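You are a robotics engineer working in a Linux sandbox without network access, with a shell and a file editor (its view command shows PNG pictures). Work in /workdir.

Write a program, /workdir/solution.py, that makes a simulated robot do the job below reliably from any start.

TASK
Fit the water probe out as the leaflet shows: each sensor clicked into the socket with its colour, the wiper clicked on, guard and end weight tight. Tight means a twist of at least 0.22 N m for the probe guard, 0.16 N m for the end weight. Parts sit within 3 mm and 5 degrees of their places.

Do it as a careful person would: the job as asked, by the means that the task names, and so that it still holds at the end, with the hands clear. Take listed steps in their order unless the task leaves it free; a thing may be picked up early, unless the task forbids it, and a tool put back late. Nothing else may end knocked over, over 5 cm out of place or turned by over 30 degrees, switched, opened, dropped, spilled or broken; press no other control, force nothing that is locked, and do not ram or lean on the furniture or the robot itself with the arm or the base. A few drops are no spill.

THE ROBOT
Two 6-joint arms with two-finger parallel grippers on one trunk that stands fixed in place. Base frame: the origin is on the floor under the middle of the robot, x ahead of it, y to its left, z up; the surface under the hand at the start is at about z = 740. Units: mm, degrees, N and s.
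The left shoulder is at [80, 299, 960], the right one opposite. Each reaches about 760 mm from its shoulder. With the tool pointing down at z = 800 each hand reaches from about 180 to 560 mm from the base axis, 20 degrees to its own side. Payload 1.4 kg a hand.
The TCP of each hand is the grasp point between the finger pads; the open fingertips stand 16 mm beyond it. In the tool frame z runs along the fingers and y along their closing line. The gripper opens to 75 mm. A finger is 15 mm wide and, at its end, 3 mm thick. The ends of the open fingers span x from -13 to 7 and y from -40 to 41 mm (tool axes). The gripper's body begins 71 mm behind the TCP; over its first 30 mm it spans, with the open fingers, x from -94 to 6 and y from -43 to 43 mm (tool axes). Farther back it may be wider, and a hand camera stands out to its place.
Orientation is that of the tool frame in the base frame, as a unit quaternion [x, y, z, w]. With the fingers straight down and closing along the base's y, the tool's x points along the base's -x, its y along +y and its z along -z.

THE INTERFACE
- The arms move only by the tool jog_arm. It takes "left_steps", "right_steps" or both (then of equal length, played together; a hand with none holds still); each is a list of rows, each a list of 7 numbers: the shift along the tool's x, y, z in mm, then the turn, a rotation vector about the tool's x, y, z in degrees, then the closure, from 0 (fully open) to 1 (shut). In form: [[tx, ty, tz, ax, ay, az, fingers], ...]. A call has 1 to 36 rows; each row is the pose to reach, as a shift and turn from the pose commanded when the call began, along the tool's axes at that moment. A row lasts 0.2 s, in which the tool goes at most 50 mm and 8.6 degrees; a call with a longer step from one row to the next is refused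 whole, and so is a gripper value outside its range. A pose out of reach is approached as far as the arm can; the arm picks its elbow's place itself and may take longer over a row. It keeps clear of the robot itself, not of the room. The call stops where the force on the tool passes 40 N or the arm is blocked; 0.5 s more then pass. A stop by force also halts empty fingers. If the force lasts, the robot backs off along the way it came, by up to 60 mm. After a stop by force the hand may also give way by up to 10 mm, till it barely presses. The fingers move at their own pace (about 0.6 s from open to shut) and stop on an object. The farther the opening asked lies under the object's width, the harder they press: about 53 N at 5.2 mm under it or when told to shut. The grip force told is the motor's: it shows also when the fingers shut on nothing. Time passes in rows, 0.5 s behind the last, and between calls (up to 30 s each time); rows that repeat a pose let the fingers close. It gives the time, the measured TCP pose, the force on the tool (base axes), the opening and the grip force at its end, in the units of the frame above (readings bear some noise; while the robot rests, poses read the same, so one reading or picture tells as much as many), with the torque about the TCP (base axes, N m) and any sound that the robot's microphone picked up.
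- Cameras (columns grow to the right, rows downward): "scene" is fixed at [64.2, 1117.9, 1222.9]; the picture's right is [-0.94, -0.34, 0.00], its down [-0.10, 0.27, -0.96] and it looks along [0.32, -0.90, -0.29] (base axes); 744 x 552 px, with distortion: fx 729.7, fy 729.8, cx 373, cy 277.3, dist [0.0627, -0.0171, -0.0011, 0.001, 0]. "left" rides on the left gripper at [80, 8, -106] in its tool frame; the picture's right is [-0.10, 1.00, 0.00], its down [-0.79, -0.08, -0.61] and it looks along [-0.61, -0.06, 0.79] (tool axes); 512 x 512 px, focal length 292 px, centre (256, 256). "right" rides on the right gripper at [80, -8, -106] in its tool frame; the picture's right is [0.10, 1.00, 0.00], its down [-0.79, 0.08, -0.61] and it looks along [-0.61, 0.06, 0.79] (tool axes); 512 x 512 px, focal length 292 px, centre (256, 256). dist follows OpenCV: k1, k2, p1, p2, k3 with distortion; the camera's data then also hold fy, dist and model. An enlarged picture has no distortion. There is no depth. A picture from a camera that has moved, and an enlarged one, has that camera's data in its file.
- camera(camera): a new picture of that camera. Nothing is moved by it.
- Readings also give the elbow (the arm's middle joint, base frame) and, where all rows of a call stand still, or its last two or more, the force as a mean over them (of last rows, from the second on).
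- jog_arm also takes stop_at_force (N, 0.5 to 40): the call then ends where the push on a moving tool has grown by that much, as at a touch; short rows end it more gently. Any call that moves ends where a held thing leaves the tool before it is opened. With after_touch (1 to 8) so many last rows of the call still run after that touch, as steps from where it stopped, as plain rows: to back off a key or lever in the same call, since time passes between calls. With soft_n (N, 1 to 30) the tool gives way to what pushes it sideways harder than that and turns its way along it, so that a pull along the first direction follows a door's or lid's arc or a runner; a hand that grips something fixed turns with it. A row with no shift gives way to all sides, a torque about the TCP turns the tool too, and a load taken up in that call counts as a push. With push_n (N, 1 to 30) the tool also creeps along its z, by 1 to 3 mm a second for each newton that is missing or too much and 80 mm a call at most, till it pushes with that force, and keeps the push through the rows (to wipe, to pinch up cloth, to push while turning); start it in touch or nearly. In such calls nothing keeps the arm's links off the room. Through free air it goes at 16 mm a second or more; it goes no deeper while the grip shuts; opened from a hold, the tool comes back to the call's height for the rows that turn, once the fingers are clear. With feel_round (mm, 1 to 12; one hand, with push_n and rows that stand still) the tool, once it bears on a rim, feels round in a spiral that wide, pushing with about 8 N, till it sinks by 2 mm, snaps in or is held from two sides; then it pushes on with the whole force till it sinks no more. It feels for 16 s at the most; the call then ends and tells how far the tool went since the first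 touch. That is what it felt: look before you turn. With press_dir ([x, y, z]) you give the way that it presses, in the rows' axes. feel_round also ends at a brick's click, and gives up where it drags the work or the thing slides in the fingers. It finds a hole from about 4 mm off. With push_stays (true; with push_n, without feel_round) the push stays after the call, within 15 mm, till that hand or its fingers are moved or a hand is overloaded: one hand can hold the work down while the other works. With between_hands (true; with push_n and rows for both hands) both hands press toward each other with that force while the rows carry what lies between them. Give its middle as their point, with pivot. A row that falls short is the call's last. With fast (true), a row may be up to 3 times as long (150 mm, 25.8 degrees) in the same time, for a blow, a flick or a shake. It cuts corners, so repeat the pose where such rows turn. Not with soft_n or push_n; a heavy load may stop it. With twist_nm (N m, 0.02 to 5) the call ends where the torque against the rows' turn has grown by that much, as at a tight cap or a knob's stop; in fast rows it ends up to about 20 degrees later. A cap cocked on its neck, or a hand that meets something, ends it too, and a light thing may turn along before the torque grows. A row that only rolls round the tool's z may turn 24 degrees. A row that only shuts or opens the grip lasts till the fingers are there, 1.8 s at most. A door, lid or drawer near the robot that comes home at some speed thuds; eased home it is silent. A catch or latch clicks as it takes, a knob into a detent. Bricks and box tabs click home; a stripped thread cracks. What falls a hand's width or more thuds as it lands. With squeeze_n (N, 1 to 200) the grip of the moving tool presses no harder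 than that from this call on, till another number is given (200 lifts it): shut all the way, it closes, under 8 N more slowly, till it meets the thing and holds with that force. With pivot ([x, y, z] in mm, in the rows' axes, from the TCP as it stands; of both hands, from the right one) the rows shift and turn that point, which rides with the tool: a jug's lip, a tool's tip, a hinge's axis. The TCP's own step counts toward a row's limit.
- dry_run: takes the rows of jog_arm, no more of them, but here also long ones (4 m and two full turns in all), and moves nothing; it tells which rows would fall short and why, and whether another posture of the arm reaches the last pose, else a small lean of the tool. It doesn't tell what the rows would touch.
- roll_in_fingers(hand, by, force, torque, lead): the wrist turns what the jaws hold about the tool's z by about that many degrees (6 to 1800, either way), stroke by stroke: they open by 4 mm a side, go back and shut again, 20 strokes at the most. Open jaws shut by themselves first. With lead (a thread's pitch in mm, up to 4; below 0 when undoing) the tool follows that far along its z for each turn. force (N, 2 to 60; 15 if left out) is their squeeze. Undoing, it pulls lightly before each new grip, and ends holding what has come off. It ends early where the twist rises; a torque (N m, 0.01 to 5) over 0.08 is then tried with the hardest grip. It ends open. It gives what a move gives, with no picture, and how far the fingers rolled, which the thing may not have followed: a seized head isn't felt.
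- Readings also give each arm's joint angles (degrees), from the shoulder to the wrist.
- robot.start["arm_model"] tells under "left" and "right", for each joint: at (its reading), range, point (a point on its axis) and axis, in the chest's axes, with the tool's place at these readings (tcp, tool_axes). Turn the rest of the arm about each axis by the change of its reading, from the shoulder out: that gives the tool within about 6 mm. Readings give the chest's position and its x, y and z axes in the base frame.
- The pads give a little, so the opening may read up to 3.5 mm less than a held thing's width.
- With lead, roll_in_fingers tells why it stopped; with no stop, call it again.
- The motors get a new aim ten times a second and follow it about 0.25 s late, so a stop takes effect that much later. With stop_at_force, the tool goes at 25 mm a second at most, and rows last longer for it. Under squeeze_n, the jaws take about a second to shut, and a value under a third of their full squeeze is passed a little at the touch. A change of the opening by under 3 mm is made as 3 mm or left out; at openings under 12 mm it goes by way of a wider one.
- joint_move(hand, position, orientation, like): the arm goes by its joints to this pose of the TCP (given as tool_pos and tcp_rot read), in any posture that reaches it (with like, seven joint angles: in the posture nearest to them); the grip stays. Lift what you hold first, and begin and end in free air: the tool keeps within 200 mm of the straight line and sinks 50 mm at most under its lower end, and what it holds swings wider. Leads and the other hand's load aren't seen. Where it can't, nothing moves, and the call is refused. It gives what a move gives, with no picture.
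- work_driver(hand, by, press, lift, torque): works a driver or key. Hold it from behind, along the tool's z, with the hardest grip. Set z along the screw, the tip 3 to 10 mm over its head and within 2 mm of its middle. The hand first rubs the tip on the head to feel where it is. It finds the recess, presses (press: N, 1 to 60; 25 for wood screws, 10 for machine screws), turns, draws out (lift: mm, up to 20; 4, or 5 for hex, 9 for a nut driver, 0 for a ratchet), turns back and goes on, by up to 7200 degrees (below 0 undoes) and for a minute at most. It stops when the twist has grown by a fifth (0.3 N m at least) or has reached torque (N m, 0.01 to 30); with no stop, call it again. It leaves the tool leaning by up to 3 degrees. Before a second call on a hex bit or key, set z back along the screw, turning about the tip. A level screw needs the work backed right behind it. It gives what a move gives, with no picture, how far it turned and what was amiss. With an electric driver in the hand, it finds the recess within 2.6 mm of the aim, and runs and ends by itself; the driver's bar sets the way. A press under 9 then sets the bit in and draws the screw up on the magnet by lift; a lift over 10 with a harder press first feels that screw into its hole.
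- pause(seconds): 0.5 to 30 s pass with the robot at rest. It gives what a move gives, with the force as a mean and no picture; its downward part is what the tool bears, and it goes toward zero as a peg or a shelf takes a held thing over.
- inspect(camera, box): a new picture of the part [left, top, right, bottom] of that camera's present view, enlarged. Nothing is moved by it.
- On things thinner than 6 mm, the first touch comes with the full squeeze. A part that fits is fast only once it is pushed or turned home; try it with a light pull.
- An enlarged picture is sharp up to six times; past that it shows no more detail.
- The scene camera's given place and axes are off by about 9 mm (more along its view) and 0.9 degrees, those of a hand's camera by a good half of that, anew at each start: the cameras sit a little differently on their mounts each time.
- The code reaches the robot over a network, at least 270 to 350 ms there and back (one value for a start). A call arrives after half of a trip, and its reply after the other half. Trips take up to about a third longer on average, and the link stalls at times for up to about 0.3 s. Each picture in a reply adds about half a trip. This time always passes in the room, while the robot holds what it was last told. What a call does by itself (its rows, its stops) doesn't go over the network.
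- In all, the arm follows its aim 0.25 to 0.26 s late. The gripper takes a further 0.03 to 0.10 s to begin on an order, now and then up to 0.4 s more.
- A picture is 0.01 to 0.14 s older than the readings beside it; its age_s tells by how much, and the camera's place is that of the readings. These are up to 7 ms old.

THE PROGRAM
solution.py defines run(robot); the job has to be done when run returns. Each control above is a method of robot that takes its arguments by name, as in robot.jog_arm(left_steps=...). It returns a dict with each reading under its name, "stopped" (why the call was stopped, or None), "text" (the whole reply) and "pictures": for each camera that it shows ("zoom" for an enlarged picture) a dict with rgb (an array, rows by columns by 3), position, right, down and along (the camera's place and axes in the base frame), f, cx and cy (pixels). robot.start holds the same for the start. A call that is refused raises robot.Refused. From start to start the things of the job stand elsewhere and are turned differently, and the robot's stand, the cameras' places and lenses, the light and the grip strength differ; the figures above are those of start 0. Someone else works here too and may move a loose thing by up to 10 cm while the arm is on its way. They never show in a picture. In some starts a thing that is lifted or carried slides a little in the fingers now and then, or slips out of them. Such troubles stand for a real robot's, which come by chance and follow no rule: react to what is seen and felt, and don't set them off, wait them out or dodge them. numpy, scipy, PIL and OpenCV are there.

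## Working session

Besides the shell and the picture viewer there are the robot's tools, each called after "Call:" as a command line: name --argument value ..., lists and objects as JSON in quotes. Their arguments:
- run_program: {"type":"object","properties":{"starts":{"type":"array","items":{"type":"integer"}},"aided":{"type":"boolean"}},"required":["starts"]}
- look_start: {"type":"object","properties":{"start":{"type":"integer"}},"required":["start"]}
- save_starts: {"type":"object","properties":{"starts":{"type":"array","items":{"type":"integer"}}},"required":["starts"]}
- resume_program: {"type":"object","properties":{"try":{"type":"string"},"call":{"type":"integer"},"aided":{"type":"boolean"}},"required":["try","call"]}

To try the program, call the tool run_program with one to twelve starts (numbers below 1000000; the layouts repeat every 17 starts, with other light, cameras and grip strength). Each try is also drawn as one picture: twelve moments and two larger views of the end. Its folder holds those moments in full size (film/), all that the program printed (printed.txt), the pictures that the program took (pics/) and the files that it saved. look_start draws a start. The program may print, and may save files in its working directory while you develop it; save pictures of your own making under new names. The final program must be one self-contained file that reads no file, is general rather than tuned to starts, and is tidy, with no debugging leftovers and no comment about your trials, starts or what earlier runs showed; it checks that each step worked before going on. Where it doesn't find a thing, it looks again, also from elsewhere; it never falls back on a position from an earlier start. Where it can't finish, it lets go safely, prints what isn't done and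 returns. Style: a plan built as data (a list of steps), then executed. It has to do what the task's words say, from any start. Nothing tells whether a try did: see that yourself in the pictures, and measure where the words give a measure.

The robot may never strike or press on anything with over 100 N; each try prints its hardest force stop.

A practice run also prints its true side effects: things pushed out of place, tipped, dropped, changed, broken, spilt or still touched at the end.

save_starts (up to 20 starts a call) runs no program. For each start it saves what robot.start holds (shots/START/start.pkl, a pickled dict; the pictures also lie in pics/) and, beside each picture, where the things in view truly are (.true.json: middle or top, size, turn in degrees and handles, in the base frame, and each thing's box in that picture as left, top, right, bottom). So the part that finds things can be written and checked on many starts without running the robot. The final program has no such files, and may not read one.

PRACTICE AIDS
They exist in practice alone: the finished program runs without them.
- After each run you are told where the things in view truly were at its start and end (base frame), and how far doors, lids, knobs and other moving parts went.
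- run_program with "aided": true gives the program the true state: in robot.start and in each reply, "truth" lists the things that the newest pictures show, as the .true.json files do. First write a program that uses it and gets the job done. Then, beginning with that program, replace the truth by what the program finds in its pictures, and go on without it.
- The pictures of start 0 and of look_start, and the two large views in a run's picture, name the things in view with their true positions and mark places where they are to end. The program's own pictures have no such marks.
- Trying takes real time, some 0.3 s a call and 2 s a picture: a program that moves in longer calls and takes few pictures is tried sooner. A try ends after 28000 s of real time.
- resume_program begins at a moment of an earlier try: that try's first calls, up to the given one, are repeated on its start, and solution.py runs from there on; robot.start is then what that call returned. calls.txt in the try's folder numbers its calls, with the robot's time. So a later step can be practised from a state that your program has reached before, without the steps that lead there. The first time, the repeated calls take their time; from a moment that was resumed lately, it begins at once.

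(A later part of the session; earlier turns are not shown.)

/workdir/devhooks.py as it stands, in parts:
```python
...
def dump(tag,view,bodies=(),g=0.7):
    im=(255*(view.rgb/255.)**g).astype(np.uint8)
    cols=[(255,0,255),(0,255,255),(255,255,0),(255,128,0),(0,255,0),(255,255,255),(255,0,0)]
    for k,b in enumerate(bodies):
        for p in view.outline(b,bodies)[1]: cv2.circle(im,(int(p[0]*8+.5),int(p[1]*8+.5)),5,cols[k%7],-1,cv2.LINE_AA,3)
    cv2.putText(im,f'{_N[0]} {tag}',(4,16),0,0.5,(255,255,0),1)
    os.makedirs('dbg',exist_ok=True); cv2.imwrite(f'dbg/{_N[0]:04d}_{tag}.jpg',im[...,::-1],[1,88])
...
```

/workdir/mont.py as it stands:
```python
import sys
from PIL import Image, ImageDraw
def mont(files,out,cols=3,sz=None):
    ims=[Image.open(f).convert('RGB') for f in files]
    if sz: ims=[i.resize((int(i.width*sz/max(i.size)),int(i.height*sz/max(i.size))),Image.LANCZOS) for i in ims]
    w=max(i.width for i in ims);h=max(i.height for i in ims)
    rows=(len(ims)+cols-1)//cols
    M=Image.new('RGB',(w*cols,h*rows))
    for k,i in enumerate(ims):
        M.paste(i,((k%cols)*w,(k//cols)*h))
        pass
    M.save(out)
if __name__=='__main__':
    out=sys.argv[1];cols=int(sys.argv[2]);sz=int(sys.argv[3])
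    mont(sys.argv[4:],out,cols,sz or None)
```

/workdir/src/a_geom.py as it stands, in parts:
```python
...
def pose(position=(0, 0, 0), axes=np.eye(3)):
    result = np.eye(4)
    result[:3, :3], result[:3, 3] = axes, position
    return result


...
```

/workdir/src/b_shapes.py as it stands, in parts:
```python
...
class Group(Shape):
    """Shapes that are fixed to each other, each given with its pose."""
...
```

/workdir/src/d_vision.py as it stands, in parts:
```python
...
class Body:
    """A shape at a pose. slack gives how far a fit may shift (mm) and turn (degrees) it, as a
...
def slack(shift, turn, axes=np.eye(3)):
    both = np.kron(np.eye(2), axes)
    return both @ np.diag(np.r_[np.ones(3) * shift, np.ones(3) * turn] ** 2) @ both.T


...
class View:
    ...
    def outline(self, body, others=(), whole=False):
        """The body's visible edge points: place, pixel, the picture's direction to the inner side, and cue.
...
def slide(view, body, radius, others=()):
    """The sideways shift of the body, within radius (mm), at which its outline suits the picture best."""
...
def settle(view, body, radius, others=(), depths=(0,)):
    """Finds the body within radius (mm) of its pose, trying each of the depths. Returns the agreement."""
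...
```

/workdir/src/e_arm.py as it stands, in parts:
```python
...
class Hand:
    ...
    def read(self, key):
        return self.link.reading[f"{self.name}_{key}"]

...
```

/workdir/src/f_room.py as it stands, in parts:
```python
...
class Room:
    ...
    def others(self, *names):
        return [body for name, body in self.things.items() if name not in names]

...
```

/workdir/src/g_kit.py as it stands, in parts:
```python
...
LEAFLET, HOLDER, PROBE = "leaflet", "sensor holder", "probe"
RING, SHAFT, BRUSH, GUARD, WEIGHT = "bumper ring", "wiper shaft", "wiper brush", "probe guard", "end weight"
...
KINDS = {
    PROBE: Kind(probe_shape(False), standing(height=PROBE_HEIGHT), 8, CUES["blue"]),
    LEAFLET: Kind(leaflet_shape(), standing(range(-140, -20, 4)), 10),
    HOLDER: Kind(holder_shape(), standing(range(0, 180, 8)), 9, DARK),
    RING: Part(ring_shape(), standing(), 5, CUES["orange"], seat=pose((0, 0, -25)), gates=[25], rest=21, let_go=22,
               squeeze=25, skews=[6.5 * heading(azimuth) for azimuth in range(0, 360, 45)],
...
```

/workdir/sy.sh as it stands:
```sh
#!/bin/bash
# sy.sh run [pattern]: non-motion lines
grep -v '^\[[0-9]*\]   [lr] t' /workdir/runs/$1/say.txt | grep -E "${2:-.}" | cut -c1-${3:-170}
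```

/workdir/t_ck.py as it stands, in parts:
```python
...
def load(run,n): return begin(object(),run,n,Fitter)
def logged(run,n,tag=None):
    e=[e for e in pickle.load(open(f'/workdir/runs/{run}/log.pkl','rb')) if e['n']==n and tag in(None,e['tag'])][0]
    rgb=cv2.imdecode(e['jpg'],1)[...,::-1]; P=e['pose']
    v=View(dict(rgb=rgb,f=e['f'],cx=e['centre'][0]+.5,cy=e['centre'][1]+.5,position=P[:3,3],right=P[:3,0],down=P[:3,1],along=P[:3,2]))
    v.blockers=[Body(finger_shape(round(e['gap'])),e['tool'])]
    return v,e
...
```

```bash
cd /workdir && cat src/f_room.py src/g_kit.py src/i_plan.py; cat exp0.py expb.py devhooks.py
```

```text
# ------------------------------------------------------------------ moving among the things


def hand_balls(gap):
    """Balls (x, y, z, radius) in the tool frame that cover the fingers, the gripper and its camera."""
    balls = []
    for z in (16, 10, 3, -4, -12, -22, -34, -48, -62):
        depth, thickness = 13 + 0.87 * (16 - z), np.interp(-z, (-16, 9, 62), (2.8, 6.8, 28))
        balls += [(x, side * (gap / 2 + y), z, 0) for x in np.linspace(6, 6 - depth, 3 + int(depth / 30))
                  for y in (0, thickness) for side in (-1, 1)]
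    balls += [(x, y, z, 8) for x in np.linspace(2, -90, 5) for y in np.linspace(-42, 42, 5) for z in (-68, -98)]
    balls += [(x, 0, -132 + 0.2 * x, 13) for x in (10, 30, 50)]
    balls += [(x, y, z, 9) for x, z in ((95, -123), (82, -109), (70, -120)) for y in (-20, 20)]
    return np.array(balls + [(84, 0, -111, 13), (-44, 0, -130, 42), (-44, 0, -166, 46)], float)


def trunk_shape():
    """The robot's own platform with the feet of its arms."""
    shape = Shape().solid(box((-150, 175), (-460, 460), (810, 893)))
    return shape.solid(Tube(60, 893, 1060, (60, 300))).solid(Tube(60, 893, 1060, (60, -300)))


class Room:
    """What stands where, by name."""

    def __init__(self, things):
        self.things = things

    def others(self, *names):
        return [body for name, body in self.things.items() if name not in names]

    def but(self, *names):
        return Room({name: body for name, body in self.things.items() if name not in names})

    def plus(self, name, body):
        return Room({**self.things, name: body})

    def screened(self, point, eyes):
        """For each eye, whether something stands in or close to its line of sight to the point."""
        return np.any([body.shape.hides(apply(inv(body.pose), point), apply(inv(body.pose), eyes), 5)
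                       for body in self.things.values()], axis=0)

    def clearance(self, hand, tools, gap, load=None):
        """For each tool pose: how far arm, hand and load (points in the tool frame) keep from the things,
        how far from the table, and the joints' spare degrees."""
        tools = np.reshape(tools, (-1, 4, 4))
        spare, (_, elbow, joint, wrist) = arm_posture(hand.side, tools, hand.offsets)
        balls = hand_balls(gap)
        if load is not None:
            balls = np.vstack([balls, np.column_stack([load, np.zeros(len(load))])])
        forearm = [joint + share * (elbow - joint) for share in (0, 0.2, 0.4, 0.6)]
        arm = np.stack([(wrist + joint) / 2, *forearm], axis=1)
        points = np.hstack([balls[:, :3] @ tools[:, :3, :3].transpose(0, 2, 1) + tools[:, None, :3, 3], arm])
        radii = np.r_[balls[:, 3], np.full(arm.shape[1], 46)]
        room = np.full(points.shape[:2], 99.0)
        for body in self.things.values():
            skin = apply(body.pose, body.shape.skin())
            near = ((points > skin.min(0) - 80) & (points < skin.max(0) + 80)).all(2) & (spare > 0)[:, None]
            if near.any():
                room[near] = np.minimum(room[near], body.shape.distance(apply(inv(body.pose), points[near])))
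        return (room - radii).min(1), (points[..., 2] - radii).min(1) - TABLE, spare

    def ease(self, hand, tools, gap, load=None):
        """How comfortable each tool pose is; below 0 it cannot be taken."""
        room, height, spare = self.clearance(hand, tools, gap, load)
        worst = np.min([room - 1, height - 0.5, spare - 3], axis=0)
        comfort = np.minimum(3 * np.minimum(room, 6) + 0.5 * np.minimum(spare, 25), 1.5 * spare)
        return np.where(worst < 0, worst, comfort)

    def route(self, hand, goal, gap, load=None, margin=16):
        """Poses that lead the tool to the goal in straight lines, or None. Away from their ends the lines keep this
        margin (mm) from the things."""
        ends = [hand.tool, goal]
        ways_out = [(30, 0, 0), (70, 0, 0), (130, 0, 0), (20, 60, 0), (80, 80, 0), (160, 90, 0),
                    (40, 60, 75), (40, 60, -75)]
        nodes = ends + [shifted(end, lift * UP + back * heading(azimuth_of(arm_base(hand.side) - end[:3, 3]) + aside))
                        for end in ends for lift, back, aside in ways_out]
        nodes += [pitched(arm_base(hand.side) + out * heading(azimuth) + rise * UP, azimuth, pitch)
                  for azimuth in range(-60, 61, 30) for out, rise, pitch in ((300, -30, 20), (320, 110, 50))]
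        room, height, spare = self.clearance(hand, nodes, gap, load)
        room = np.minimum(np.minimum(room, height), margin)
        usable = (room > room[:2].min() - 0.5) & (spare > 3)
        usable[:2] = True
        length = np.array([[norm(a[:3, 3] - b[:3, 3]) + 2 * norm(rotvec_of(a @ inv(b))) + 20 for b in nodes]
                           for a in nodes]) * np.outer(usable, usable)
        checked = set()
        while True:
            before = dijkstra(length, indices=1, return_predecessors=True)[1]
            chain = [0]
            while chain[-1] > 1 or len(chain) == 1:
                chain.append(before[chain[-1]])
            if chain[-1] < 0:
                return None
            for a, b in set(zip(chain, chain[1:])) - checked:
                path = line_of(nodes[a], nodes[b], 8, 3)
                ways = np.linalg.norm(np.array(path)[:, None, :3, 3] - np.array(nodes)[[a, b], :3, 3], axis=2)
                needed = np.minimum((room[[a, b]] + 0.2 * (ways - 40).clip(0)).min(1), margin) - 1.5
                free, above, slack_left = self.clearance(hand, path, gap, load)
                if (np.minimum(free, above) < needed).any() or slack_left.min() < min(2, spare[a] - 1, spare[b] - 1):
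                    length[a, b] = length[b, a] = 0
                checked.add((a, b))
            if all(length[a, b] for a, b in zip(chain, chain[1:])):
                return [nodes[k] for k in chain[1:]]


# ------------------------------------------------------------------ the things and how they are handled

LEAFLET, HOLDER, PROBE = "leaflet", "sensor holder", "probe"
RING, SHAFT, BRUSH, GUARD, WEIGHT = "bumper ring", "wiper shaft", "wiper brush", "probe guard", "end weight"
SENSORS = [f"{colour} sensor" for colour in COLOURS]
RODS = [*SENSORS, SHAFT]
PARTS = [RING, *RODS, BRUSH, GUARD, WEIGHT]
LOOSE = [HOLDER, *PARTS, LEAFLET]
HOLE_DEPTH = 22


def standing(azimuths=(0,), height=0):
    return [upright(UP * (TABLE + height), azimuth) for azimuth in azimuths]


def lying(height, length, step, span=180):
    return [pointing(UP * (TABLE + height) - length / 2 * heading(azimuth), heading(azimuth))
            for azimuth in range(0, span, step)]


def upside_down(height):
    return [pose(UP * (TABLE + height), rotation(180 * EX))]


def leaning(at):
    """The poses into which a rod can lean that stands upright at this pose in a hole of the holder."""
    return [turned(at, lean * heading(azimuth), along(at, HOLE_DEPTH))
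            for lean, step in ((5.5, 90), (11, 45)) for azimuth in range(0, 360, step)]


class Grip:
    """A way to hold a part: its point at this height, over the spot (x, y), lies between the pads, depth beyond
    the TCP. The fingers are raised by pitch from pointing down its axis. cost ranks the grips."""

    def __init__(self, height, pitch, opening, depth=11.5, azimuth=0, spot=(0, 0), cost=0):
        self.tool = pitched(vec(*spot, height), azimuth, pitch) @ pose((-1, 0, -depth))
        self.opening, self.cost = opening, cost


class Kind:
    """A kind of thing. rests are its poses on the table, stowed those in the holder and spilt those after a fall;
    a search tries them every grain (mm), by the outline of its cue."""

    def __init__(self, shape, rests, grain, cue=None, stowed=(), spilt=()):
        self.shape, self.grain, self.cue = shape, grain, cue
        self.rests, self.stowed, self.spilt = rests, stowed, list(spilt)
        self.middle = (shape.skin().min(0) + shape.skin().max(0)) / 2


class Part(Kind):
    """A thing to be fitted. seat is its place on the probe. On its way down it enters something narrow at each of
    the gates, below blind it hides the probe from the camera, it is let down to rest without force, and the fingers
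    leave it at let_go (all in mm above the seat).
    It can be fitted with any of its grips, and carried with those of carries too. A round part may be
    held and seated at any turn about its axis. skews are the turns in which it may come to sit askew."""

    def __init__(self, *kind, seat, gates, rest, grips, carries=(), let_go=0, blind=0, squeeze=200, is_round=True,
                 skews=()):
        super().__init__(*kind)
        self.seat, self.gates, self.rest, self.let_go, self.blind = seat, gates, rest, let_go, blind
        self.grips, self.carries, self.squeeze, self.is_round = grips, [*grips, *carries], squeeze, is_round
        self.skews = [vec(0, 0, 0), *skews]
        self.spins = [upright((0, 0, 0), spin) for spin in (range(0, 360, 5) if is_round else [0])]


class Screw(Part):
    """A part that is screwed home with one of its wrenches (grips) till the twist (N m) is reached."""

    def __init__(self, *kind, twist, wrenches, **part):
        super().__init__(*kind, **part)
        self.twist, self.wrenches = twist, wrenches


def rod(shape, length, cue, socket, height, gates):
    """A sensor or the wiper shaft. The shallow grips take it from the table."""
    deep = [Grip(height, pitch, 25, 8, cost=abs(pitch - 48) / 3) for pitch in (48, 40, 58)]
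    shallow = [Grip(height - 7, pitch, 25, depth, cost=pitch / 6) for pitch, depth in ((50, 17), (60, 15.6), (72, 14))]
    across = [Grip(place, way * (90 + lean), 21, 11.7 + abs(lean) / 8, cost=abs(place - length / 2) / 4)
              for place in (length / 2, 19, length - 15) for way in (-1, 1) for lean in (0, -20, 20, -40, 40)]
    spilt = [] if cue is None else lying(6, length, 10) + standing(height=-0.8)
    return Part(shape, [], 4, cue, standing(height=4), spilt, seat=pose((*socket, -12)), gates=gates, rest=1,
                grips=deep + shallow, carries=across)


KINDS = {
    PROBE: Kind(probe_shape(False), standing(height=PROBE_HEIGHT), 8, CUES["blue"]),
    LEAFLET: Kind(leaflet_shape(), standing(range(-140, -20, 4)), 10),
    HOLDER: Kind(holder_shape(), standing(range(0, 180, 8)), 9, DARK),
    RING: Part(ring_shape(), standing(), 5, CUES["orange"], seat=pose((0, 0, -25)), gates=[25], rest=21, let_go=22,
               squeeze=25, skews=[6.5 * heading(azimuth) for azimuth in range(0, 360, 45)],
               grips=[Grip(11.9, pitch, 22, spot=(0, side * 27.6), cost=abs(pitch - 45) / 1.5)
                      for pitch in (45, 50, 54, 35) for side in (-1, 1)]),
    **{name: rod(sensor_shape(colour), 78, CUES[colour], SOCKETS[colour], 66, [12])
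       for name, colour in zip(SENSORS, COLOURS)},
    SHAFT: rod(shaft_shape(), 102, None, (0, 0), 90, [78, 12]),
    BRUSH: Part(brush_shape(), [], 3, None, standing(range(0, 360, 15), 26), seat=upright((0, 0, 67.3), 180),
                gates=[7.8], rest=1, is_round=False, skews=[-8 * UP, 8 * UP],
                grips=[Grip(23, pitch, 34, 11, azimuth, cost=10 * (azimuth != 180))
                       for pitch in (48, 58) for azimuth in (0, -14, 14, 180)]
                + [Grip(23, pitch, 46, 11, azimuth, spot=(7, 0), cost=3)
                   for pitch in (48, 58) for azimuth in (-90, 90)]),
    GUARD: Screw(guard_shape(), lying(29, 132, 12) + standing(), 8, DARK, seat=pose((0, 0, -14)), gates=[110, 80, 14],
                 rest=6, blind=40, twist=0.22, wrenches=[Grip(15, 80, 75, 4), Grip(15, 75, 75, 5, cost=2)],
                 grips=[Grip(15, pitch, 75, depth, cost=abs(pitch - 80) / 4 + depth / 2 - 2)
                        for pitch in (60, 70, 80, 90, 100) for depth in (4, 9)],
                 carries=[Grip(height, pitch, 75, depth, cost=depth / 2) for height in (13, 114) for depth in (4, 11)
                          for pitch in (-130, -110, -90, -75, -67, -58, -45, 50, 70, 90, 110, 130)]),
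    WEIGHT: Screw(weight_shape(), standing(), 4, None, (), upside_down(20.9) + lying(27.85, 21, 20, 360),
                  seat=pose((0, 0, 110)), gates=[8], rest=6, twist=0.16,
                  wrenches=[Grip(19, 70, 75, 8), Grip(19, 80, 75, 8, cost=1), Grip(19, 60, 75, 9, cost=2)],
                  grips=[Grip(17, pitch, 75, cost=abs(pitch - 47) / 3) for pitch in (47, 52, 40, 60, 70)],
                  carries=[Grip(17, pitch, 75) for pitch in (30, 15, 0)]
                  + [Grip(10, -pitch, 75) for pitch in (90, 110, 130, 136)]),
}
TAMPS = [Grip(21, pitch, 54, 16) for pitch in (35, 45, 55)]


# ------------------------------------------------------------------ choosing hands and grips

HANDY = 10


class Choice:
    """A hand, a grip and the tool pose that takes it, with how comfortable that is and where it is to lead."""

    def __init__(self, ease, hand, grip, tool, goal=None):
        self.ease, self.hand, self.grip, self.tool, self.goal = ease, hand, grip, tool, goal


def backed(tools, back, lift):
    """Tool poses drawn back along the level part of the fingers, and lifted."""
    tools = np.array(tools)
    tools[..., :3, 3] += lift * UP - back * tools[..., :3, 2] * (1, 1, 0)
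    return tools


def best_of(choices, failed=()):
    """The most comfortable choice. A hand and grip count less for each time that they are listed as failed."""
    return max((choice for choice in choices if choice.ease > 0), default=None,
               key=lambda choice: choice.ease * 0.6 ** failed.count((choice.hand, choice.grip)))


def holding(room, hand, name, at, grip, lifts=(30, 60), in_sight=True, near=None):
    """The best way for this hand to hold the part with this grip at a pose, and to go up from there, turned little
    from the tool pose near. The arm is stiffest where the fingers point straight away from its base."""
    part, room = KINDS[name], room.but(name)
    tools = np.array([at @ spin @ grip.tool for spin in part.spins])
    tools = tools[(arm_posture(hand.side, tools, hand.offsets)[0] > 3) & (abs(tools[:, 2, 1]) < 0.6)]
    if near is not None:
        tools = tools[tools[:, :3, 1] @ near[:3, 1] > np.cos(np.radians(14))] if KINDS[name].is_round else tools
    if not len(tools):
        return Choice(-99, hand, grip, None)
    ease = room.plus(name, Body(part.shape, at)).ease(hand, tools, grip.opening)
    for lift in lifts:
        free = ease > 0
        if free.any():
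            ease[free] = np.minimum(ease[free], room.ease(hand, backed(tools[free], 0, lift), grip.opening))
    share = 1 - abs(tools[:, 2, 1]) - 0.3 * abs(tools[:, :3, 1] @ unit((at[:3, 3] - arm_base(hand.side)) * (1, 1, 0)))
    if in_sight:
        eyes = backed(tools, 25, 25) @ vec(80, 8 * hand.side, -106, 1)
        share *= np.where(room.screened(apply(at, part.middle) + 4 * UP, eyes[:, :3]), 0.3, 1)
    ease = np.where(ease > 0, ease * share, ease + share - 1)
    return Choice(ease.max(), hand, grip, tools[ease.argmax()])


def seating(room, hand, name, grip):
    part = KINDS[name]
    lowest = room.things[PROBE].pose @ part.seat @ pose((0, 0, part.let_go))
    return holding(room, hand, name, lowest, grip, (part.gates[0] / 2, part.gates[0] + 20), False)


def picks(room, hands, name, at, seatings):
    """The ways to take the part from this pose that also let it be fitted. seatings caches the latter."""
    for hand in hands:
        for grip in KINDS[name].grips:
            if (hand, grip) not in seatings:
                seatings[hand, grip] = seating(room, hand, name, grip).ease
            if seatings[hand, grip] > 0:
                choice = holding(room, hand, name, at, grip)
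                low, high = sorted((choice.ease, seatings[hand, grip]))
                choice.ease = low * (0.8 + high / 120) * (1 - grip.cost / 30)
                yield choice


def free_places(room, name, at, is_bare):
    """Poses on bare table in which the part keeps clear of the other things, the handiest first,
    each with the effort of getting there."""
    part, others = KINDS[name], room.others(name)
    middle = apply(at, part.middle)
    turns = range(-180, 180, 30) if not part.is_round or at[2, 2] < 0.5 else [0]
    moves = [(norm((x, y)) / 30 + abs(turn) / 60, vec(x, y, 0), turn)
             for x in range(-300, 101, 50) for y in range(-250, 251, 50) for turn in turns]
    for effort, shift, turn in sorted(moves, key=lambda move: move[0]):
        place = shifted(turned(at, turn * UP, middle), shift)
        skin = apply(place, part.shape.skin())
        if is_bare(skin).all() and all(body.shape.distance(apply(inv(body.pose), skin)).min() > 30 for body in others):
            yield place, effort


def on_side(part, at, tool):
    """The pose in which a part that is upside down rests when this tool has tipped it back by a quarter turn."""
    at = turned(at, 90 * np.sign(tool[2, 0]) * -unit(tool[:3, 1] * (1, 1, 0)), apply(at, part.middle))
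    return shifted(at, UP * (TABLE - apply(at, part.shape.skin())[:, 2].min()))


def stagings(room, hands, name, at, is_bare, seatings):
    """Ways to carry the part to a pose on the table from which it can be taken to be fitted."""
    carries = [holding(room, hand, name, at, grip) for hand in hands for grip in KINDS[name].carries]
    carries = sorted((carry for carry in carries if carry.ease > 0), key=lambda carry: carry.grip.cost - carry.ease)
    if not carries:
        return
    rest = on_side(KINDS[name], at, carries[0].tool) if at[2, 2] < -0.5 else at
    for place, effort in free_places(room, name, rest, is_bare):
        onward = best_of(picks(room, hands, name, place, seatings))
        if onward is None or onward.ease < HANDY:
            continue
        for carry in carries[:12]:
            tools = [shifted(place @ inv(at) @ carry.tool, lift * UP) for lift in (0, 30, 60)]
            ease = min(room.but(name).ease(carry.hand, tools, carry.grip.opening).min(), carry.ease, 1.4 * onward.ease)
            if ease > 0:
                yield Choice(ease * (1 - (carry.grip.cost + effort) / 50), carry.hand, carry.grip, carry.tool, place)


def sweeps(room, hands, name, working):
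    """The ways to screw the part home: each with the tool pose at which a stroke begins, and the stroke's angle."""
    part, home = KINDS[name], room.things[PROBE].pose @ KINDS[name].seat
    room, seat = room.plus(name, Body(part.shape, home)), home[:3, 3]
    for hand in hands:
        for grip in part.wrenches:
            ahead = azimuth_of(seat - arm_base(hand.side))
            tools = np.array([upright(seat, ahead + turn) @ grip.tool for turn in range(55, -56, -5)])
            ease = room.ease(hand, tools, 75)
            for least in (16, 6):
                edges = np.flatnonzero(np.diff(np.r_[0, ease > least, 0]))
                for first, end in zip(edges[::2], edges[1::2]):
                    angle = 5 * (end - 1 - first)
                    merit = angle - 90 + 4 * least - 5 * grip.cost + 15 * (hand is working)
                    yield Choice(merit, hand, grip, tools[first], angle)

def begin(robot,run,n,cls):
    B=restore(robot,run,n); B.__class__=cls; B.__dict__.setdefault("failed",[])
    for k,b in B.things.items():
        if k in KINDS and k!=PROBE: b.shape=KINDS[k].shape
    for h in B.hands:
        if h.load: h.grip=min(KINDS[h.load].carries,key=lambda g:norm(g.tool-h.grip.tool))
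    return B
RUN={0:'013_start17',3:'013_start20',**{k:f'013_start{k}' for k in (1,2,4,5,6,7,8)},**{k:f'014_start{k}' for k in range(9,17)}}
def layout_truth(robot):
    T0={t['name']:t for t in robot.start['truth']}
    for k,r in RUN.items():
        T=pickle.load(open(f'/workdir/runs/{r}/log.pkl','rb'))[-1]['T']
        if all(norm(vec(*T[n]['centre'])-T0[n]['centre'])<4 for n in T0 if n in T): say('layout',k); return T

# ---- development hooks (not part of the final program)
import pickle, os, sys, time as _time, traceback
np.set_printoptions(precision=2,suppress=True,linewidth=220)
_say=open('say.txt','a',buffering=1); LOG=[]; CALLS=[]; _N=[0]; _LAST={}
def say(*a): print(f'[{_N[0]}]',*a,file=_say)
_call0=Link.call
def _call(self,control,**arguments):
    try: r=_call0(self,control,**arguments)
    except Exception as e:
        say('REFUSED',control,e); raise
    _N[0]+=1
    CALLS.append(dict(n=_N[0],control=control,args=arguments,reply={k:v for k,v in r.items() if k not in('pictures','arm_model')},aims=[x.as_read(x.aim) for x in self.hands]))
    if 'truth' in r: _LAST['truth']={t['name']:t for t in r['truth']}
    if control in('jog_arm','pause','joint_move','roll_in_fingers'):
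        h=[x for x in self.hands if x.name+'_steps' in arguments or arguments.get('hand')==x.name]
        extra=[l for l in r['text'].split('\n') if not l.startswith(('left_','right_','chest','t:','left joints','right joints'))]
        for x in h[:2] or self.hands[:1]:
            rows=arguments.get(x.name+'_steps'); e=''
            if rows:
                g=x.truly(x.as_read(x.aim)@pose(rows[-1][:3],rotation(rows[-1][3:6]))); e=f"n{len(rows)} err {x.tool[:3,3]-g[:3,3]} {rotvec_of(x.tool@inv(g))}"
            say(f"  {x.name[0]} t{r['t']} {x.tool[:3,3]} {e} F{r[x.name+'_wrist_force']} T{r[x.name+'_wrist_torque']} gap {x.gap}/{r[x.name+'_finger_force']}",{k:(np.round(v,2).tolist()) for k,v in arguments.items() if not k.endswith('_steps') and k!='hand'} or '',' | '.join(extra))
    return r
Link.call=_call
def dump(tag,view,bodies=(),g=0.7):
    im=(255*(view.rgb/255.)**g).astype(np.uint8)
    cols=[(255,0,255),(0,255,255),(255,255,0),(255,128,0),(0,255,0),(255,255,255),(255,0,0)]
    for k,b in enumerate(bodies):
        for p in view.outline(b,bodies)[1]: cv2.circle(im,(int(p[0]*8+.5),int(p[1]*8+.5)),5,cols[k%7],-1,cv2.LINE_AA,3)
    cv2.putText(im,f'{_N[0]} {tag}',(4,16),0,0.5,(255,255,0),1)
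    os.makedirs('dbg',exist_ok=True); cv2.imwrite(f'dbg/{_N[0]:04d}_{tag}.jpg',im[...,::-1],[1,88])
def keep(tag,view,**kw):
    LOG.append(dict(tag=tag,n=_N[0],rgb=view.rgb,pose=view.pose.copy(),f=view.f,centre=view.centre,**kw))
def save_log(): pickle.dump(LOG,open('log.pkl','wb')); pickle.dump(CALLS,open('calls.pkl','wb'))
class _P(pickle.Pickler):
    def persistent_id(self,o):
        if o is _LAST.get('robot'): return 'robot'
        if (isinstance(o,type) or type(o).__name__=='function') and globals().get(o.__name__) is o: return 'g:'+o.__name__
class _U(pickle.Unpickler):
    def persistent_load(self,p): return _LAST['robot'] if p=='robot' else globals()[p[2:]]
def checkpoint(robot,obj,tag=''):
    _LAST['robot']=robot; os.makedirs('ck',exist_ok=True)
    _P(open(f'ck/{_N[0]}.pkl','wb')).dump(obj); say('CHECKPOINT',_N[0],tag)
def restore(robot,run,n):
    _LAST['robot']=robot; _N[0]=n
    return _U(open(f'/workdir/runs/{run}/ck/{n}.pkl','rb')).load()

TN={'bumper ring':'bumper ring','green sensor':'green oxygen sensor','blue sensor':'blue acidity sensor','yellow sensor':'yellow turbidity sensor','red sensor':'red conductivity sensor','wiper shaft':'wiper shaft','wiper brush':'wiper brush','probe guard':'probe guard','end weight':'end weight','sensor holder':'sensor holder','leaflet':'probe leaflet'}
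def from_truth(T):
    out={}
    for n,tn in TN.items():
        if tn not in T: continue
        t=T[tn]; c=vec(*t['centre'])
        if n==GUARD and t['tilt']>45: at=pointing(c-66*heading(t['yaw']),heading(t['yaw']))
        else: at=upright((c[0],c[1],t['foot_top_z'][0]),t['yaw'])
        out[n]=Body(KINDS[n].shape,at)
    return out

def note(tag,view,bodies,hand,name,*a,**kw):
    say(tag,name,*a); dump(tag+'_'+str(name).split()[-1 if name not in SENSORS else 0],view,bodies)
    ok,j=cv2.imencode('.jpg',view.rgb[...,::-1],[1,95])
    LOG.append(dict(tag=tag,n=_N[0],jpg=j,pose=view.pose.copy(),f=view.f,centre=view.centre,name=name,hand=hand.name,tool=hand.tool,gap=hand.gap,poses=[b.pose.copy() for b in bodies],T=_LAST.get('truth'),score=a[0],**kw))
def rel(h,P):
    r=inv(P)@h.tool@h.held; return np.r_[r[:3,3],np.degrees(r[:2,2])].round(1)
def true_rel(n):
    t=_LAST.get('truth',{}).get(TN[n]); return t and ('T',*map(int,t['centre'][:2]),int(t['foot_top_z'][0]),int(t['yaw']),t['tilt'])
```

```bash
cd /workdir && cat src/c_parts.py | sed -n 1,114p; ./sy.sh 071_start100 '^\[13[0-4][0-9]\]' 200 | head -50
```

```text
# ------------------------------------------------------------------ the kit
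# Every part has its origin at the foot of its axis, with z up as it is fitted.

TABLE = 740.0
CUES = {"red": unit((2, -1, -1)), "blue": unit((-1, -0.15, 1.15)), "yellow": unit((1, 0.7, -1.7)),
        "green": unit((-1.2, 1.6, -0.4)), "orange": unit((1, 0, -1))}
DARK = unit((-1, -1, -1))
COLOURS = ("blue", "red", "green", "yellow")
PROBE_HEIGHT, HOLDER_HEIGHT = 110.0, 25.7
SOCKETS = {colour: 16.6 * heading(45 + 90 * k)[:2] for k, colour in enumerate(COLOURS)}


def probe_shape(turned_parts=True):
    """The probe in its clamp; the origin is the middle of the face with the sockets."""
    shape = Shape()
    shape.flank(24.5, -23, -12, DARK).circle(24.55, -0.15, DARK, facing=-1).solid(Tube(24.5, -25, -0.3))
    shape.circle(24.5, -25.05, CUES["blue"], (1, -1), facing=1)
    shape.flank(29, -63, -27, CUES["blue"]).circle(29, -64.4, CUES["blue"], (-1, 1), facing=1)
    shape.flank(37.1, -100, -66).circle(37.1, -100.7, facing=1)
    shape.solid(Tube(29, -64.4, -25)).solid(Tube(37.1, -100.7, -64.4))
    if turned_parts:
        for colour, at in SOCKETS.items():
            shape.circle(7.77, 0, CUES[colour], (-1, 0), at).circle(4.8, 0, CUES[colour], (1, 0), at)
        shape.rectangle((-69.3, 69.3), (-49.7, 49.7), -100.7)
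        shape.solid(box((-69.3, 69.3), (-49.7, 49.7), (-110, -100.7))).solid(box((-25, 12), (-58, -30), (-95, -64)))
    return shape


def holder_shape():
    return Shape().block((-115, 115), (-28, 28), (0, HOLDER_HEIGHT), NO_CUE)


def leaflet_shape():
    """A card that leans back along its y: the lower part of its outline, and its grey panel."""
    shape, up = Shape(4), unit((0, 140, 262))
    for (left, right), (low, high), cue in (((-210, 210), (0, 110), NO_CUE), ((105, 196), (31, 96), DARK)):
        corners = (left, high), (left, low), (right, low), (right, high)
        a, b, c, d = (vec(x, -95, 3) + rise * up for x, rise in corners)
        shape.line(a, b, cue, EX).line(b, c, cue, up).line(c, d, cue, -EX)
    shape.line(d, a, DARK, -up)
    return shape.solid(Hull([(x, y, z) for x in (-209, 209) for y, z in ((-95, 0), (96, 0), (46, 264))]))


def plug_shape():
    """The brass plug at the foot of a sensor or of the wiper shaft."""
    shape = Shape(1.0).flank(3.83, 2, 11.5, CUES["yellow"]).circle(3.72, 0.8, CUES["yellow"], (-1, 1), facing=1)
    return shape.circle(6, 12, inner=(-1, 1), facing=1).solid(Tube(3.7, 0.8, 12))


def sensor_shape(colour):
    shape, cue = plug_shape(), CUES[colour]
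    shape.flank(6, 13, 34).flank(5.92, 35, 69, cue).circle(5.92, 34.3, cue, (-1, 1), facing=1)
    if colour in ("green", "yellow"):
        shape.circle(5.92, 69.7, cue, (0, -1), facing=1).flank(6, 70, 75).solid(Tube(5.9, 69, 78))
    else:
        shape.circle(5.92, 69.4, cue, (-1, -1), facing=-1).solid(Tube(4.2, 69, 78))
    return shape.solid(Tube(5.9, 12, 69))


def shaft_shape():
    shape = plug_shape().flank(6, 13, 92).circle(6, 94, facing=-1).flank(3, 95, 100)
    return shape.solid(Tube(5.95, 12, 94)).solid(Tube(3, 94, 102))


def brush_shape():
    """A hub with an arm along x, under which the bristles hang."""
    shape = Shape(0.7).flank(7, 15.5, 26).circle(7, 14.92, inner=(-1, 1), facing=1)
    shape.circle(7, 24, DARK, (0, 1), facing=1).circle(6.11, 27.95, facing=-1)
    shape.solid(Tube(6.98, 14.92, 27)).solid(Tube(6.09, 27, 27.95))
    shape.cushion((6, 20.47), (-3.43, 3.43), (16.92, 25.9), joined=[(0, 0)])
    return shape.cushion((10.63, 20.14), (-2.7, 2.7), (0.13, 16.92), joined=[(2, 1)])


def ring_shape():
    shape, cue = Shape(), CUES["orange"]
    shape.flank(30, 1, 10, cue).circle(30, 0, cue, (-1, 1), facing=1).circle(30, 11, cue, (-1, -1), facing=-1)
    shape.circle(25.3, 1, cue, (1, 1), facing=-1).circle(25.3, 9.9, cue, (1, -1), facing=1)
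    return shape.solid(Tube(30, 0, 11, bore=26.5))


def guard_shape():
    """Two bands joined by bars; the top one is the longer and has the narrower bore."""
    shape = Shape().solid(Tube(28.87, 0, 100, bore=26)).solid(Tube(28.87, 100, 132, bore=22))
    for low, high in ((0, 26), (100, 132)):
        shape.flank(28.87, low + 1, high - 1).circle(28.87, low, inner=(-1, 1)).circle(28.87, high, inner=(-1, -1))
    return shape.circle(26, 0).circle(21, 132)


def weight_shape():
    shape = Shape().flank(27.85, 9, 17).circle(27.85, 8.25, inner=(-1, 1)).circle(27.85, 18.3, facing=-1)
    shape.circle(25.9, 20.9).flank(20.45, 1.5, 7).circle(19.1, 0, inner=(-1, 1))
    shape.blank = [radius * heading(azimuth) + z * UP
                   for radius in (4, 9, 14) for azimuth in range(0, 360, 30) for z in (-0.1, 21)]
    return shape.solid(Tube(27.82, 8.25, 18.3)).solid(Tube(25.87, 18.3, 20.9)).solid(Tube(19.07, 0, 8.25))


@functools.cache
def finger_shape(gap):
    """The gripper in the tool frame."""
    shape = Shape(0.6)
    for side in (-1, 1):
        def at(*points):
            return [(x, side * (gap / 2 + y), z) for x, y, z in points]
        shape.line(*at((5.8, 3.22, 13), (5.8, 6.31, -4)), DARK, -side * EY)
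        shape.line(*at((6, 6.79, -10), (5.8, 17.79, -36)), DARK, -side * EY)
        shape.line(*at((-7.8, -0.3, 12), (-46, 2.05, -30)), DARK, side * EY)
        shape.line(*at((4.9, 0.6, 15.75), (6.5, 2, 14.06)), DARK, -UP)
        tip = [(x, y, 16) for x in (6, -7) for y in (0, 2.8)]
        knee = [(x, y, -9) for x in (6, -27) for y in (0.5, 6.8)]
        root = [(x, y, -62) for x in (6, -75) for y in (2, 28)]
        shape.solid(Hull(at(*tip, *knee))).solid(Hull(at(*knee, *root)))
    return shape.solid(box((-94, 6), (-45, 45), (-101, -62)))

[1302] probe None 0.61 [-1.04 -2.97 -3.95] [-0.15  0.5   0.  ]
[1302] gauge end weight 0.97 [-0.43 -0.05 -0.16] [ 0.18 -0.13 -0.09] ('T', 560, 60, 961, -128, 0)
[1303] reach 0 [2.09 1.11 0.87]
[1304] reach 1 [-0.51  0.02  0.69]
[1306] stroke 55.0 102 0.01 True ('T', 560, 60, 961, -130, 0)
[1307] twist 0.21
[1308] twist 0.22
[1309] twist 0.21
[1310] twist 0.21
[1311] twist 0.09
[1312] twist 0.11
[1313] twist 0.08
[1314] twist 0.06
[1315] twist 0.12
[1316] twist 0.15
[1319] probe None 1.0 [ 4.14 -1.32  2.25] [ 0.09 -0.62  0.  ]
[1319] gauge end weight 0.98 [-0.31  0.04  1.23] [-0.03  0.01 -0.01] ('T', 560, 60, 961, -159, 0)
[1320] reach 0 [-1.11 -0.05 -5.53]
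[1321] reach 1 [ 0.08  0.15 -1.98]
[1323] stroke 55.4 0 0.08 False ('T', 560, 60, 961, 90, 0)
[1326] probe None 0.36 [-3.51 -0.55 -1.87] [ 0.01  0.02 -0.  ]
[1327] probe None 0.99 [ 2.29 -2.13  0.08] [-0.05 -0.06  0.  ]
[1327] gauge end weight 1.0 [-0.09  0.06  0.63] [-0.09 -0.    0.  ] ('T', 560, 60, 961, 90, 0)
[1328] reach 0 [2.36 2.06 4.99]
[1329] reach 1 [-0.24 -1.03  1.35]
[1331] stroke 55.4 5 -0.43 True ('T', 560, 60, 960, -15, 0)
[1334] probe None 0.45 [ 2.63  2.79 -2.82] [-0.02  0.07 -0.  ]
[1335] probe None 0.43 [-1.43 -2.16  3.89] [-0.01  0.32  0.  ]
[1335] TROUBLE the probe is not to be made out ('T', 560, 60, 960, -15, 0)
[1335] CHECKPOINT 1335 end weight
[1335] STEP end weight 690 2527.7
[1335] TROUBLE the right hand finds no free way ('T', 560, 60, 960, -15, 0)
[1335] CHECKPOINT 1335 end weight
[1335] STEP end weight 690 2527.7
[1335] TROUBLE the right hand finds no free way ('T', 560, 60, 960, -15, 0)
[1335] CHECKPOINT 1335 end weight
[1335] STEP end weight 690 2527.7
[1335] TROUBLE the right hand finds no free way ('T', 560, 60, 960, -15, 0)
[1335] CHECKPOINT 1335 end weight
[1335] STEP end weight 691 2527.7
[1335] TROUBLE the right hand finds no free way ('T', 560, 60, 960, -15, 0)
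[1335] GAVEUP end weight the right hand finds no free way
```

```bash
cd /workdir && ls runs/071_start100/ck | tr '\n' ' ' && cat > t_sp.py <<'E'
exec(open("/workdir/t_ck.py").read())
run='071_start100'
B=load(run,1335)
print(B.fitted, B.things[WEIGHT].pose[:3,3], B.things[PROBE].pose[:3,3])
for n in (1319,1326,1327,1334,1335):
    v,e=logged(run,n,'probe')
    at=B.things[PROBE].pose
    fitted=[KINDS[k] for k in e['fitted']]
    whole=Group((B.things[PROBE].shape,pose()),*((p.shape,p.seat) for p in fitted))
    also=[Body(KINDS[WEIGHT].shape,e['poses'][1])]
    v.blockers+=[b for b in B.room.others(PROBE,WEIGHT,*e['fitted'])]
    print(n,'also z',(also[0].pose-at)[:3,3], 'f',v.f, 'npts',len(v.outline(Body(whole,at),also)[0]))
    for radius in (6,14):
        seen=Body(whole,at,slack(radius,.4))
        s=settle(v,seen,radius,also)
        print('  ',radius,round(s,2),(seen.pose-at)[:3,3], 'slide',slide(v,Body(whole,at),radius,also))
    dump(f'x{n}',v,[Body(whole,at),*also])
E
python3 t_sp.py; ls /tmp/ckw/dbg | tail -8
```

```text
1015.pkl 1030.pkl 1335.pkl 147.pkl 227.pkl 261.pkl 301.pkl 339.pkl 353.pkl 453.pkl 524.pkl 59.pkl 594.pkl 63.pkl 658.pkl 730.pkl 777.pkl ['bumper ring', 'green sensor', 'yellow sensor', 'red sensor', 'blue sensor', 'probe guard'] [561.85  57.69 960.63] [561.85  57.69 850.  ]
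1319 also z [  0.     0.   109.84] f 600.9 npts 137
   6 1.0 [ 4.14 -1.32  2.25] slide [ 2.72 -0.56  2.42]
   14 0.75 [ 2.95 -5.61  2.73] slide [ 3.12 -0.82  3.29]
1326 also z [  0.     0.   111.23] f 558.3 npts 141
   6 0.36 [-3.5  -0.52 -1.87] slide [-3.09  0.39 -1.89]
   14 0.46 [-4.7  -5.12 -2.98] slide [-3.86  0.44 -2.22]
1327 also z [  0.     0.   111.23] f 558.3 npts 141
   6 0.99 [ 2.29 -2.11  0.08] slide [2.13 0.09 0.17]
   14 0.99 [ 2.29 -2.13  0.08] slide [1.99 0.08 0.16]
1334 also z [  0.     0.   110.63] f 519.5 npts 140
   6 0.47 [ 2.8   2.8  -1.55] slide [ 2.65  0.74 -1.91]
   14 0.49 [ 4.44 -8.91 10.92] slide [ 5.98 -3.66 13.24]
1335 also z [  0.     0.   110.63] f 519.5 npts 140
   6 0.49 [-1.59 -2.16  2.63] slide [-0.98 -0.98  3.03]
   14 0.43 [-1.41 -2.17  3.89] slide [-0.61 -0.9   2.84]
1162_b.jpg
1224_b.jpg
1287_b.jpg
1335_x1319.jpg
1335_x1326.jpg
1335_x1327.jpg
1335_x1334.jpg
1335_x1335.jpg
```

```bash
cd /workdir && python3 mont.py /tmp/m.png 3 520 /tmp/ckw/dbg/1335_x1319.jpg /tmp/ckw/dbg/1335_x1326.jpg /tmp/ckw/dbg/1335_x1327.jpg /tmp/ckw/dbg/1335_x1334.jpg /tmp/ckw/dbg/1335_x1335.jpg
```

```text
(no output)
```

View /tmp/m.png

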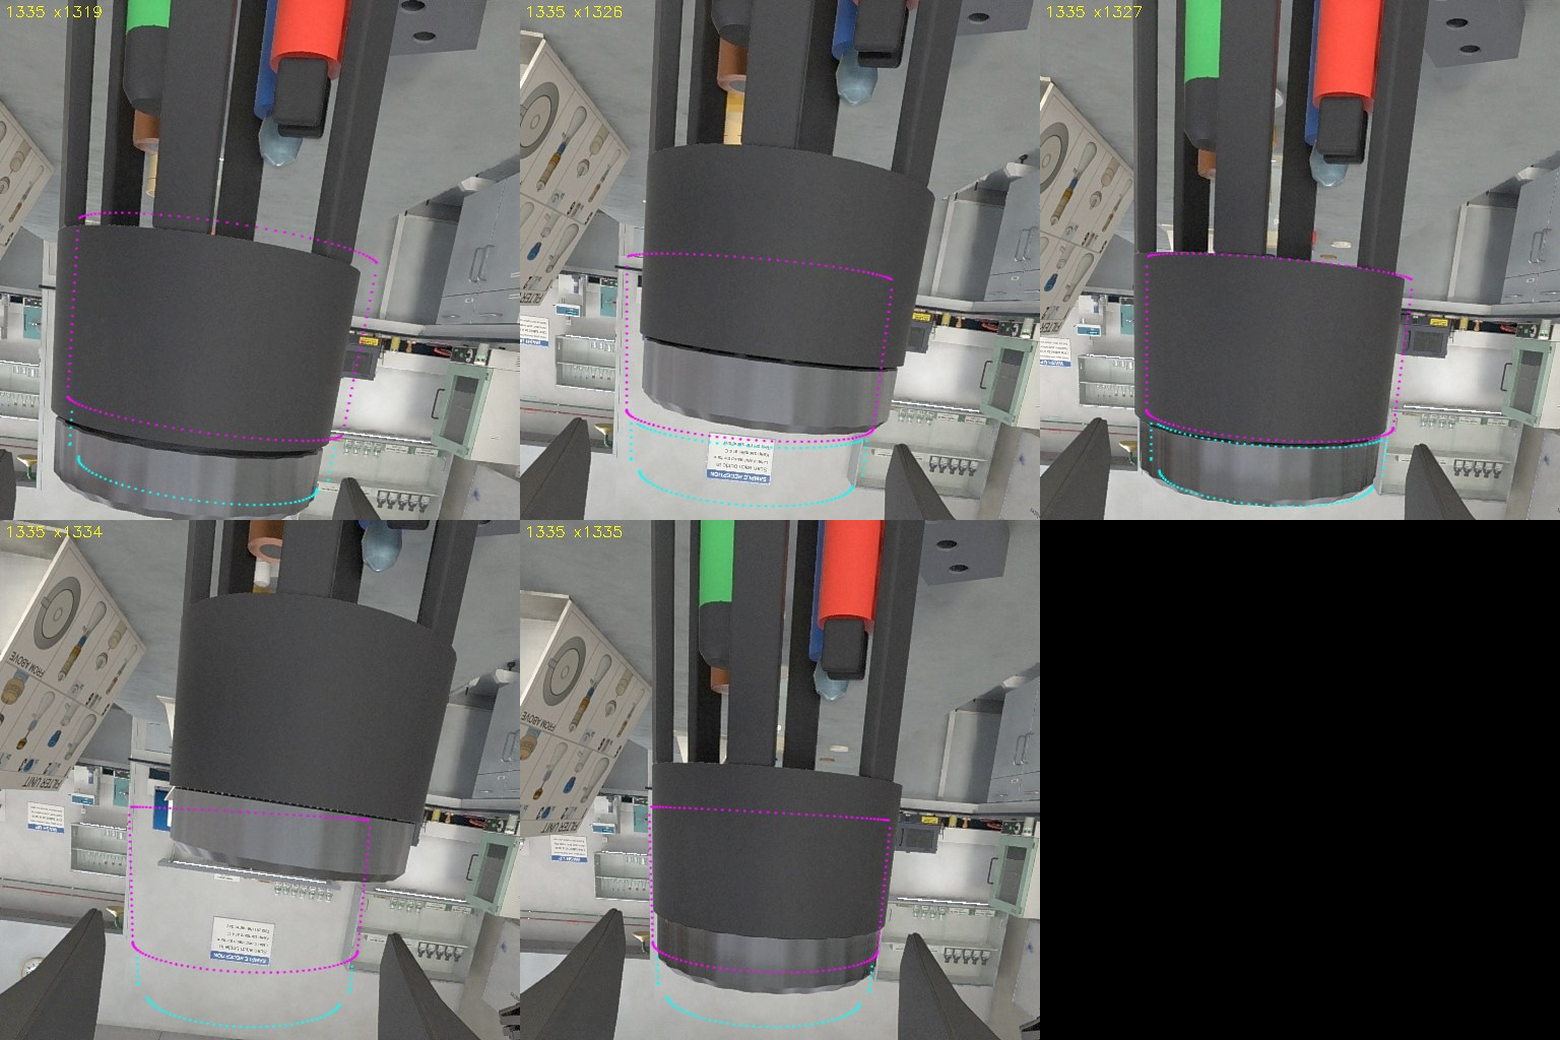

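```bash
cd /workdir && grep -E '^\[13(1[7-9]|2[0-9]|3[0-5])\]' runs/071_start100/say.txt | grep -E '  [lr] t' | cut -c1-260; python3 - <<'E'
import pickle,glob,json
C=pickle.load(open('/workdir/runs/071_start100/calls.pkl','rb'))
for c in C:
    if c['n'] in (1318,1319,1325,1326,1327,1333,1334,1335): print(c['n'],c['control'],{k:v for k,v in c['reply'].items() if k in('t','right_tool_pos','right_joint angles')}, c['reply']['text'][:200] if c['control']=='inspect' else '')
E
```

```text
[1317]   r t2487.1 [555.28  48.8  980.99] n2 err [-1.21  0.24  0.09] [ 0.74 -0.14  0.56] F[-0.8, -1.4, -0.3] T[0.02, 0.02, -0.03] gap 74.8/0.1  
[1318]   r t2489.8 [565.43  50.33 991.83] n9 err [ 3.6   2.49 13.28] [ 1.   -2.46  0.27] F[4.7, 2.2, 2.1] T[0.01, -0.01, -0.04] gap 74.8/0.0  
[1320]   r t2491.8 [563.76  48.97 980.61] n1 err [-1.11 -0.05 -5.53] [-0.13  0.48  0.16] F[8.8, 2.9, 0.0] T[0.03, 0.06, -0.06] gap 74.8/0.1  
[1321]   r t2493.7 [564.94  49.16 984.16] n5 err [ 0.08  0.15 -1.98] [-0.06  0.06  0.06] F[-8.5, -3.3, -0.3] T[0.09, -0.1, 0.03] gap 74.8/0.1  
[1322]   r t2496.0 [564.82  49.15 987.93] n2 err [-0.05  0.13  1.78] [0.16 0.1  0.29] F[-2.7, -0.1, 0.3] T[-0.01, -0.01, -0.04] gap 55.2/24.9 {'squeeze_n': 29.0} 
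[1323]   r t2500.1 [552.49  55.39 976.31] n16 err [-5.55 -3.2  -9.23] [-1.95  2.64  0.45] F[-7.4, -10.4, -0.1] T[0.03, -0.18, -0.04] gap 55.4/26.1 {'twist_nm': 0.3} 
[1324]   r t2502.5 [554.68  58.83 987.21] n2 err [-3.36  0.24  1.68] [-1.02  0.4   0.22] F[-2.8, -1.8, -0.9] T[-0.01, -0.03, -0.04] gap 75.0/0.2  
[1325]   r t2507.7 [563.4   47.57 983.29] n21 err [-1.47 -1.44 -2.85] [-0.42  0.73 -0.06] F[-6.8, -2.8, 0.3] T[-0.13, 0.0, -0.12] gap 75.0/0.0  
[1328]   r t2510.4 [566.45  50.54 988.37] n1 err [2.36 2.06 4.99] [ 0.73 -1.42 -0.08] F[-11.6, -3.1, -1.6] T[0.02, -0.05, 0.0] gap 75.0/0.1  
[1329]   r t2512.3 [563.85  47.45 984.74] n5 err [-0.24 -1.03  1.35] [0.05 0.39 0.01] F[3.7, 0.6, 0.6] T[0.01, 0.04, 0.03] gap 75.0/0.0  
[1330]   r t2514.6 [563.29  48.07 982.29] n2 err [-0.81 -0.41 -1.1 ] [-0.35  0.8  -0.01] F[3.1, 0.1, 1.8] T[-0.07, -0.01, 0.03] gap 55.4/27.8 {'squeeze_n': 29.0} 
[1331]   r t2520.9 [552.11  57.64 981.98] n16 err [-5.16 -0.41 -0.8 ] [0.38 0.91 5.13] F[6.0, 11.8, 2.6] T[-0.11, 0.15, -0.28] gap 55.4/28.4 {'twist_nm': 0.3} stopped in row 16 (right hand): the torque grew by the amount asked; the commanded pose is now the me
[1332]   r t2522.8 [551.6   58.15 981.65] n2 err [-0.51  0.51 -0.33] [-0.03 -0.06 -0.17] F[-0.7, 0.5, 0.4] T[0.01, 0.01, 0.01] gap 75.0/0.2  
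[1333]   r t2527.7 [562.04  47.29 973.79] n20 err [-2.05 -1.19 -9.59] [-0.91  2.27  0.14] F[7.7, 4.2, -1.6] T[-0.05, 0.1, 0.0] gap 75.0/0.1  
1318 jog_arm {'t': 2489.8, 'right_tool_pos': [568.4, 51.4, 989.8], 'right_joint angles': [22.4, 60.4, 0.0, 32.4, 41.1, 28.8, -41.2]} 
1319 inspect {} 2.06 times; it has an f, cx and cy of its own
1325 jog_arm {'t': 2507.7, 'right_tool_pos': [566.2, 48.6, 981.6], 'right_joint angles': [22.2, 64.6, 0.0, 24.7, 48.1, 29.1, -41.2]} 
1326 inspect {} 1.91 times; it has an f, cx and cy of its own
1327 inspect {} 1.91 times; it has an f, cx and cy of its own
1333 jog_arm {'t': 2527.7, 'right_tool_pos': [564.8, 48.3, 972.3], 'right_joint angles': [22.2, 67.2, 0.0, 21.0, 51.0, 28.8, -41.5]} 
1334 inspect {} 1.78 times; it has an f, cx and cy of its own
1335 inspect {} 1.78 times; it has an f, cx and cy of its own
```

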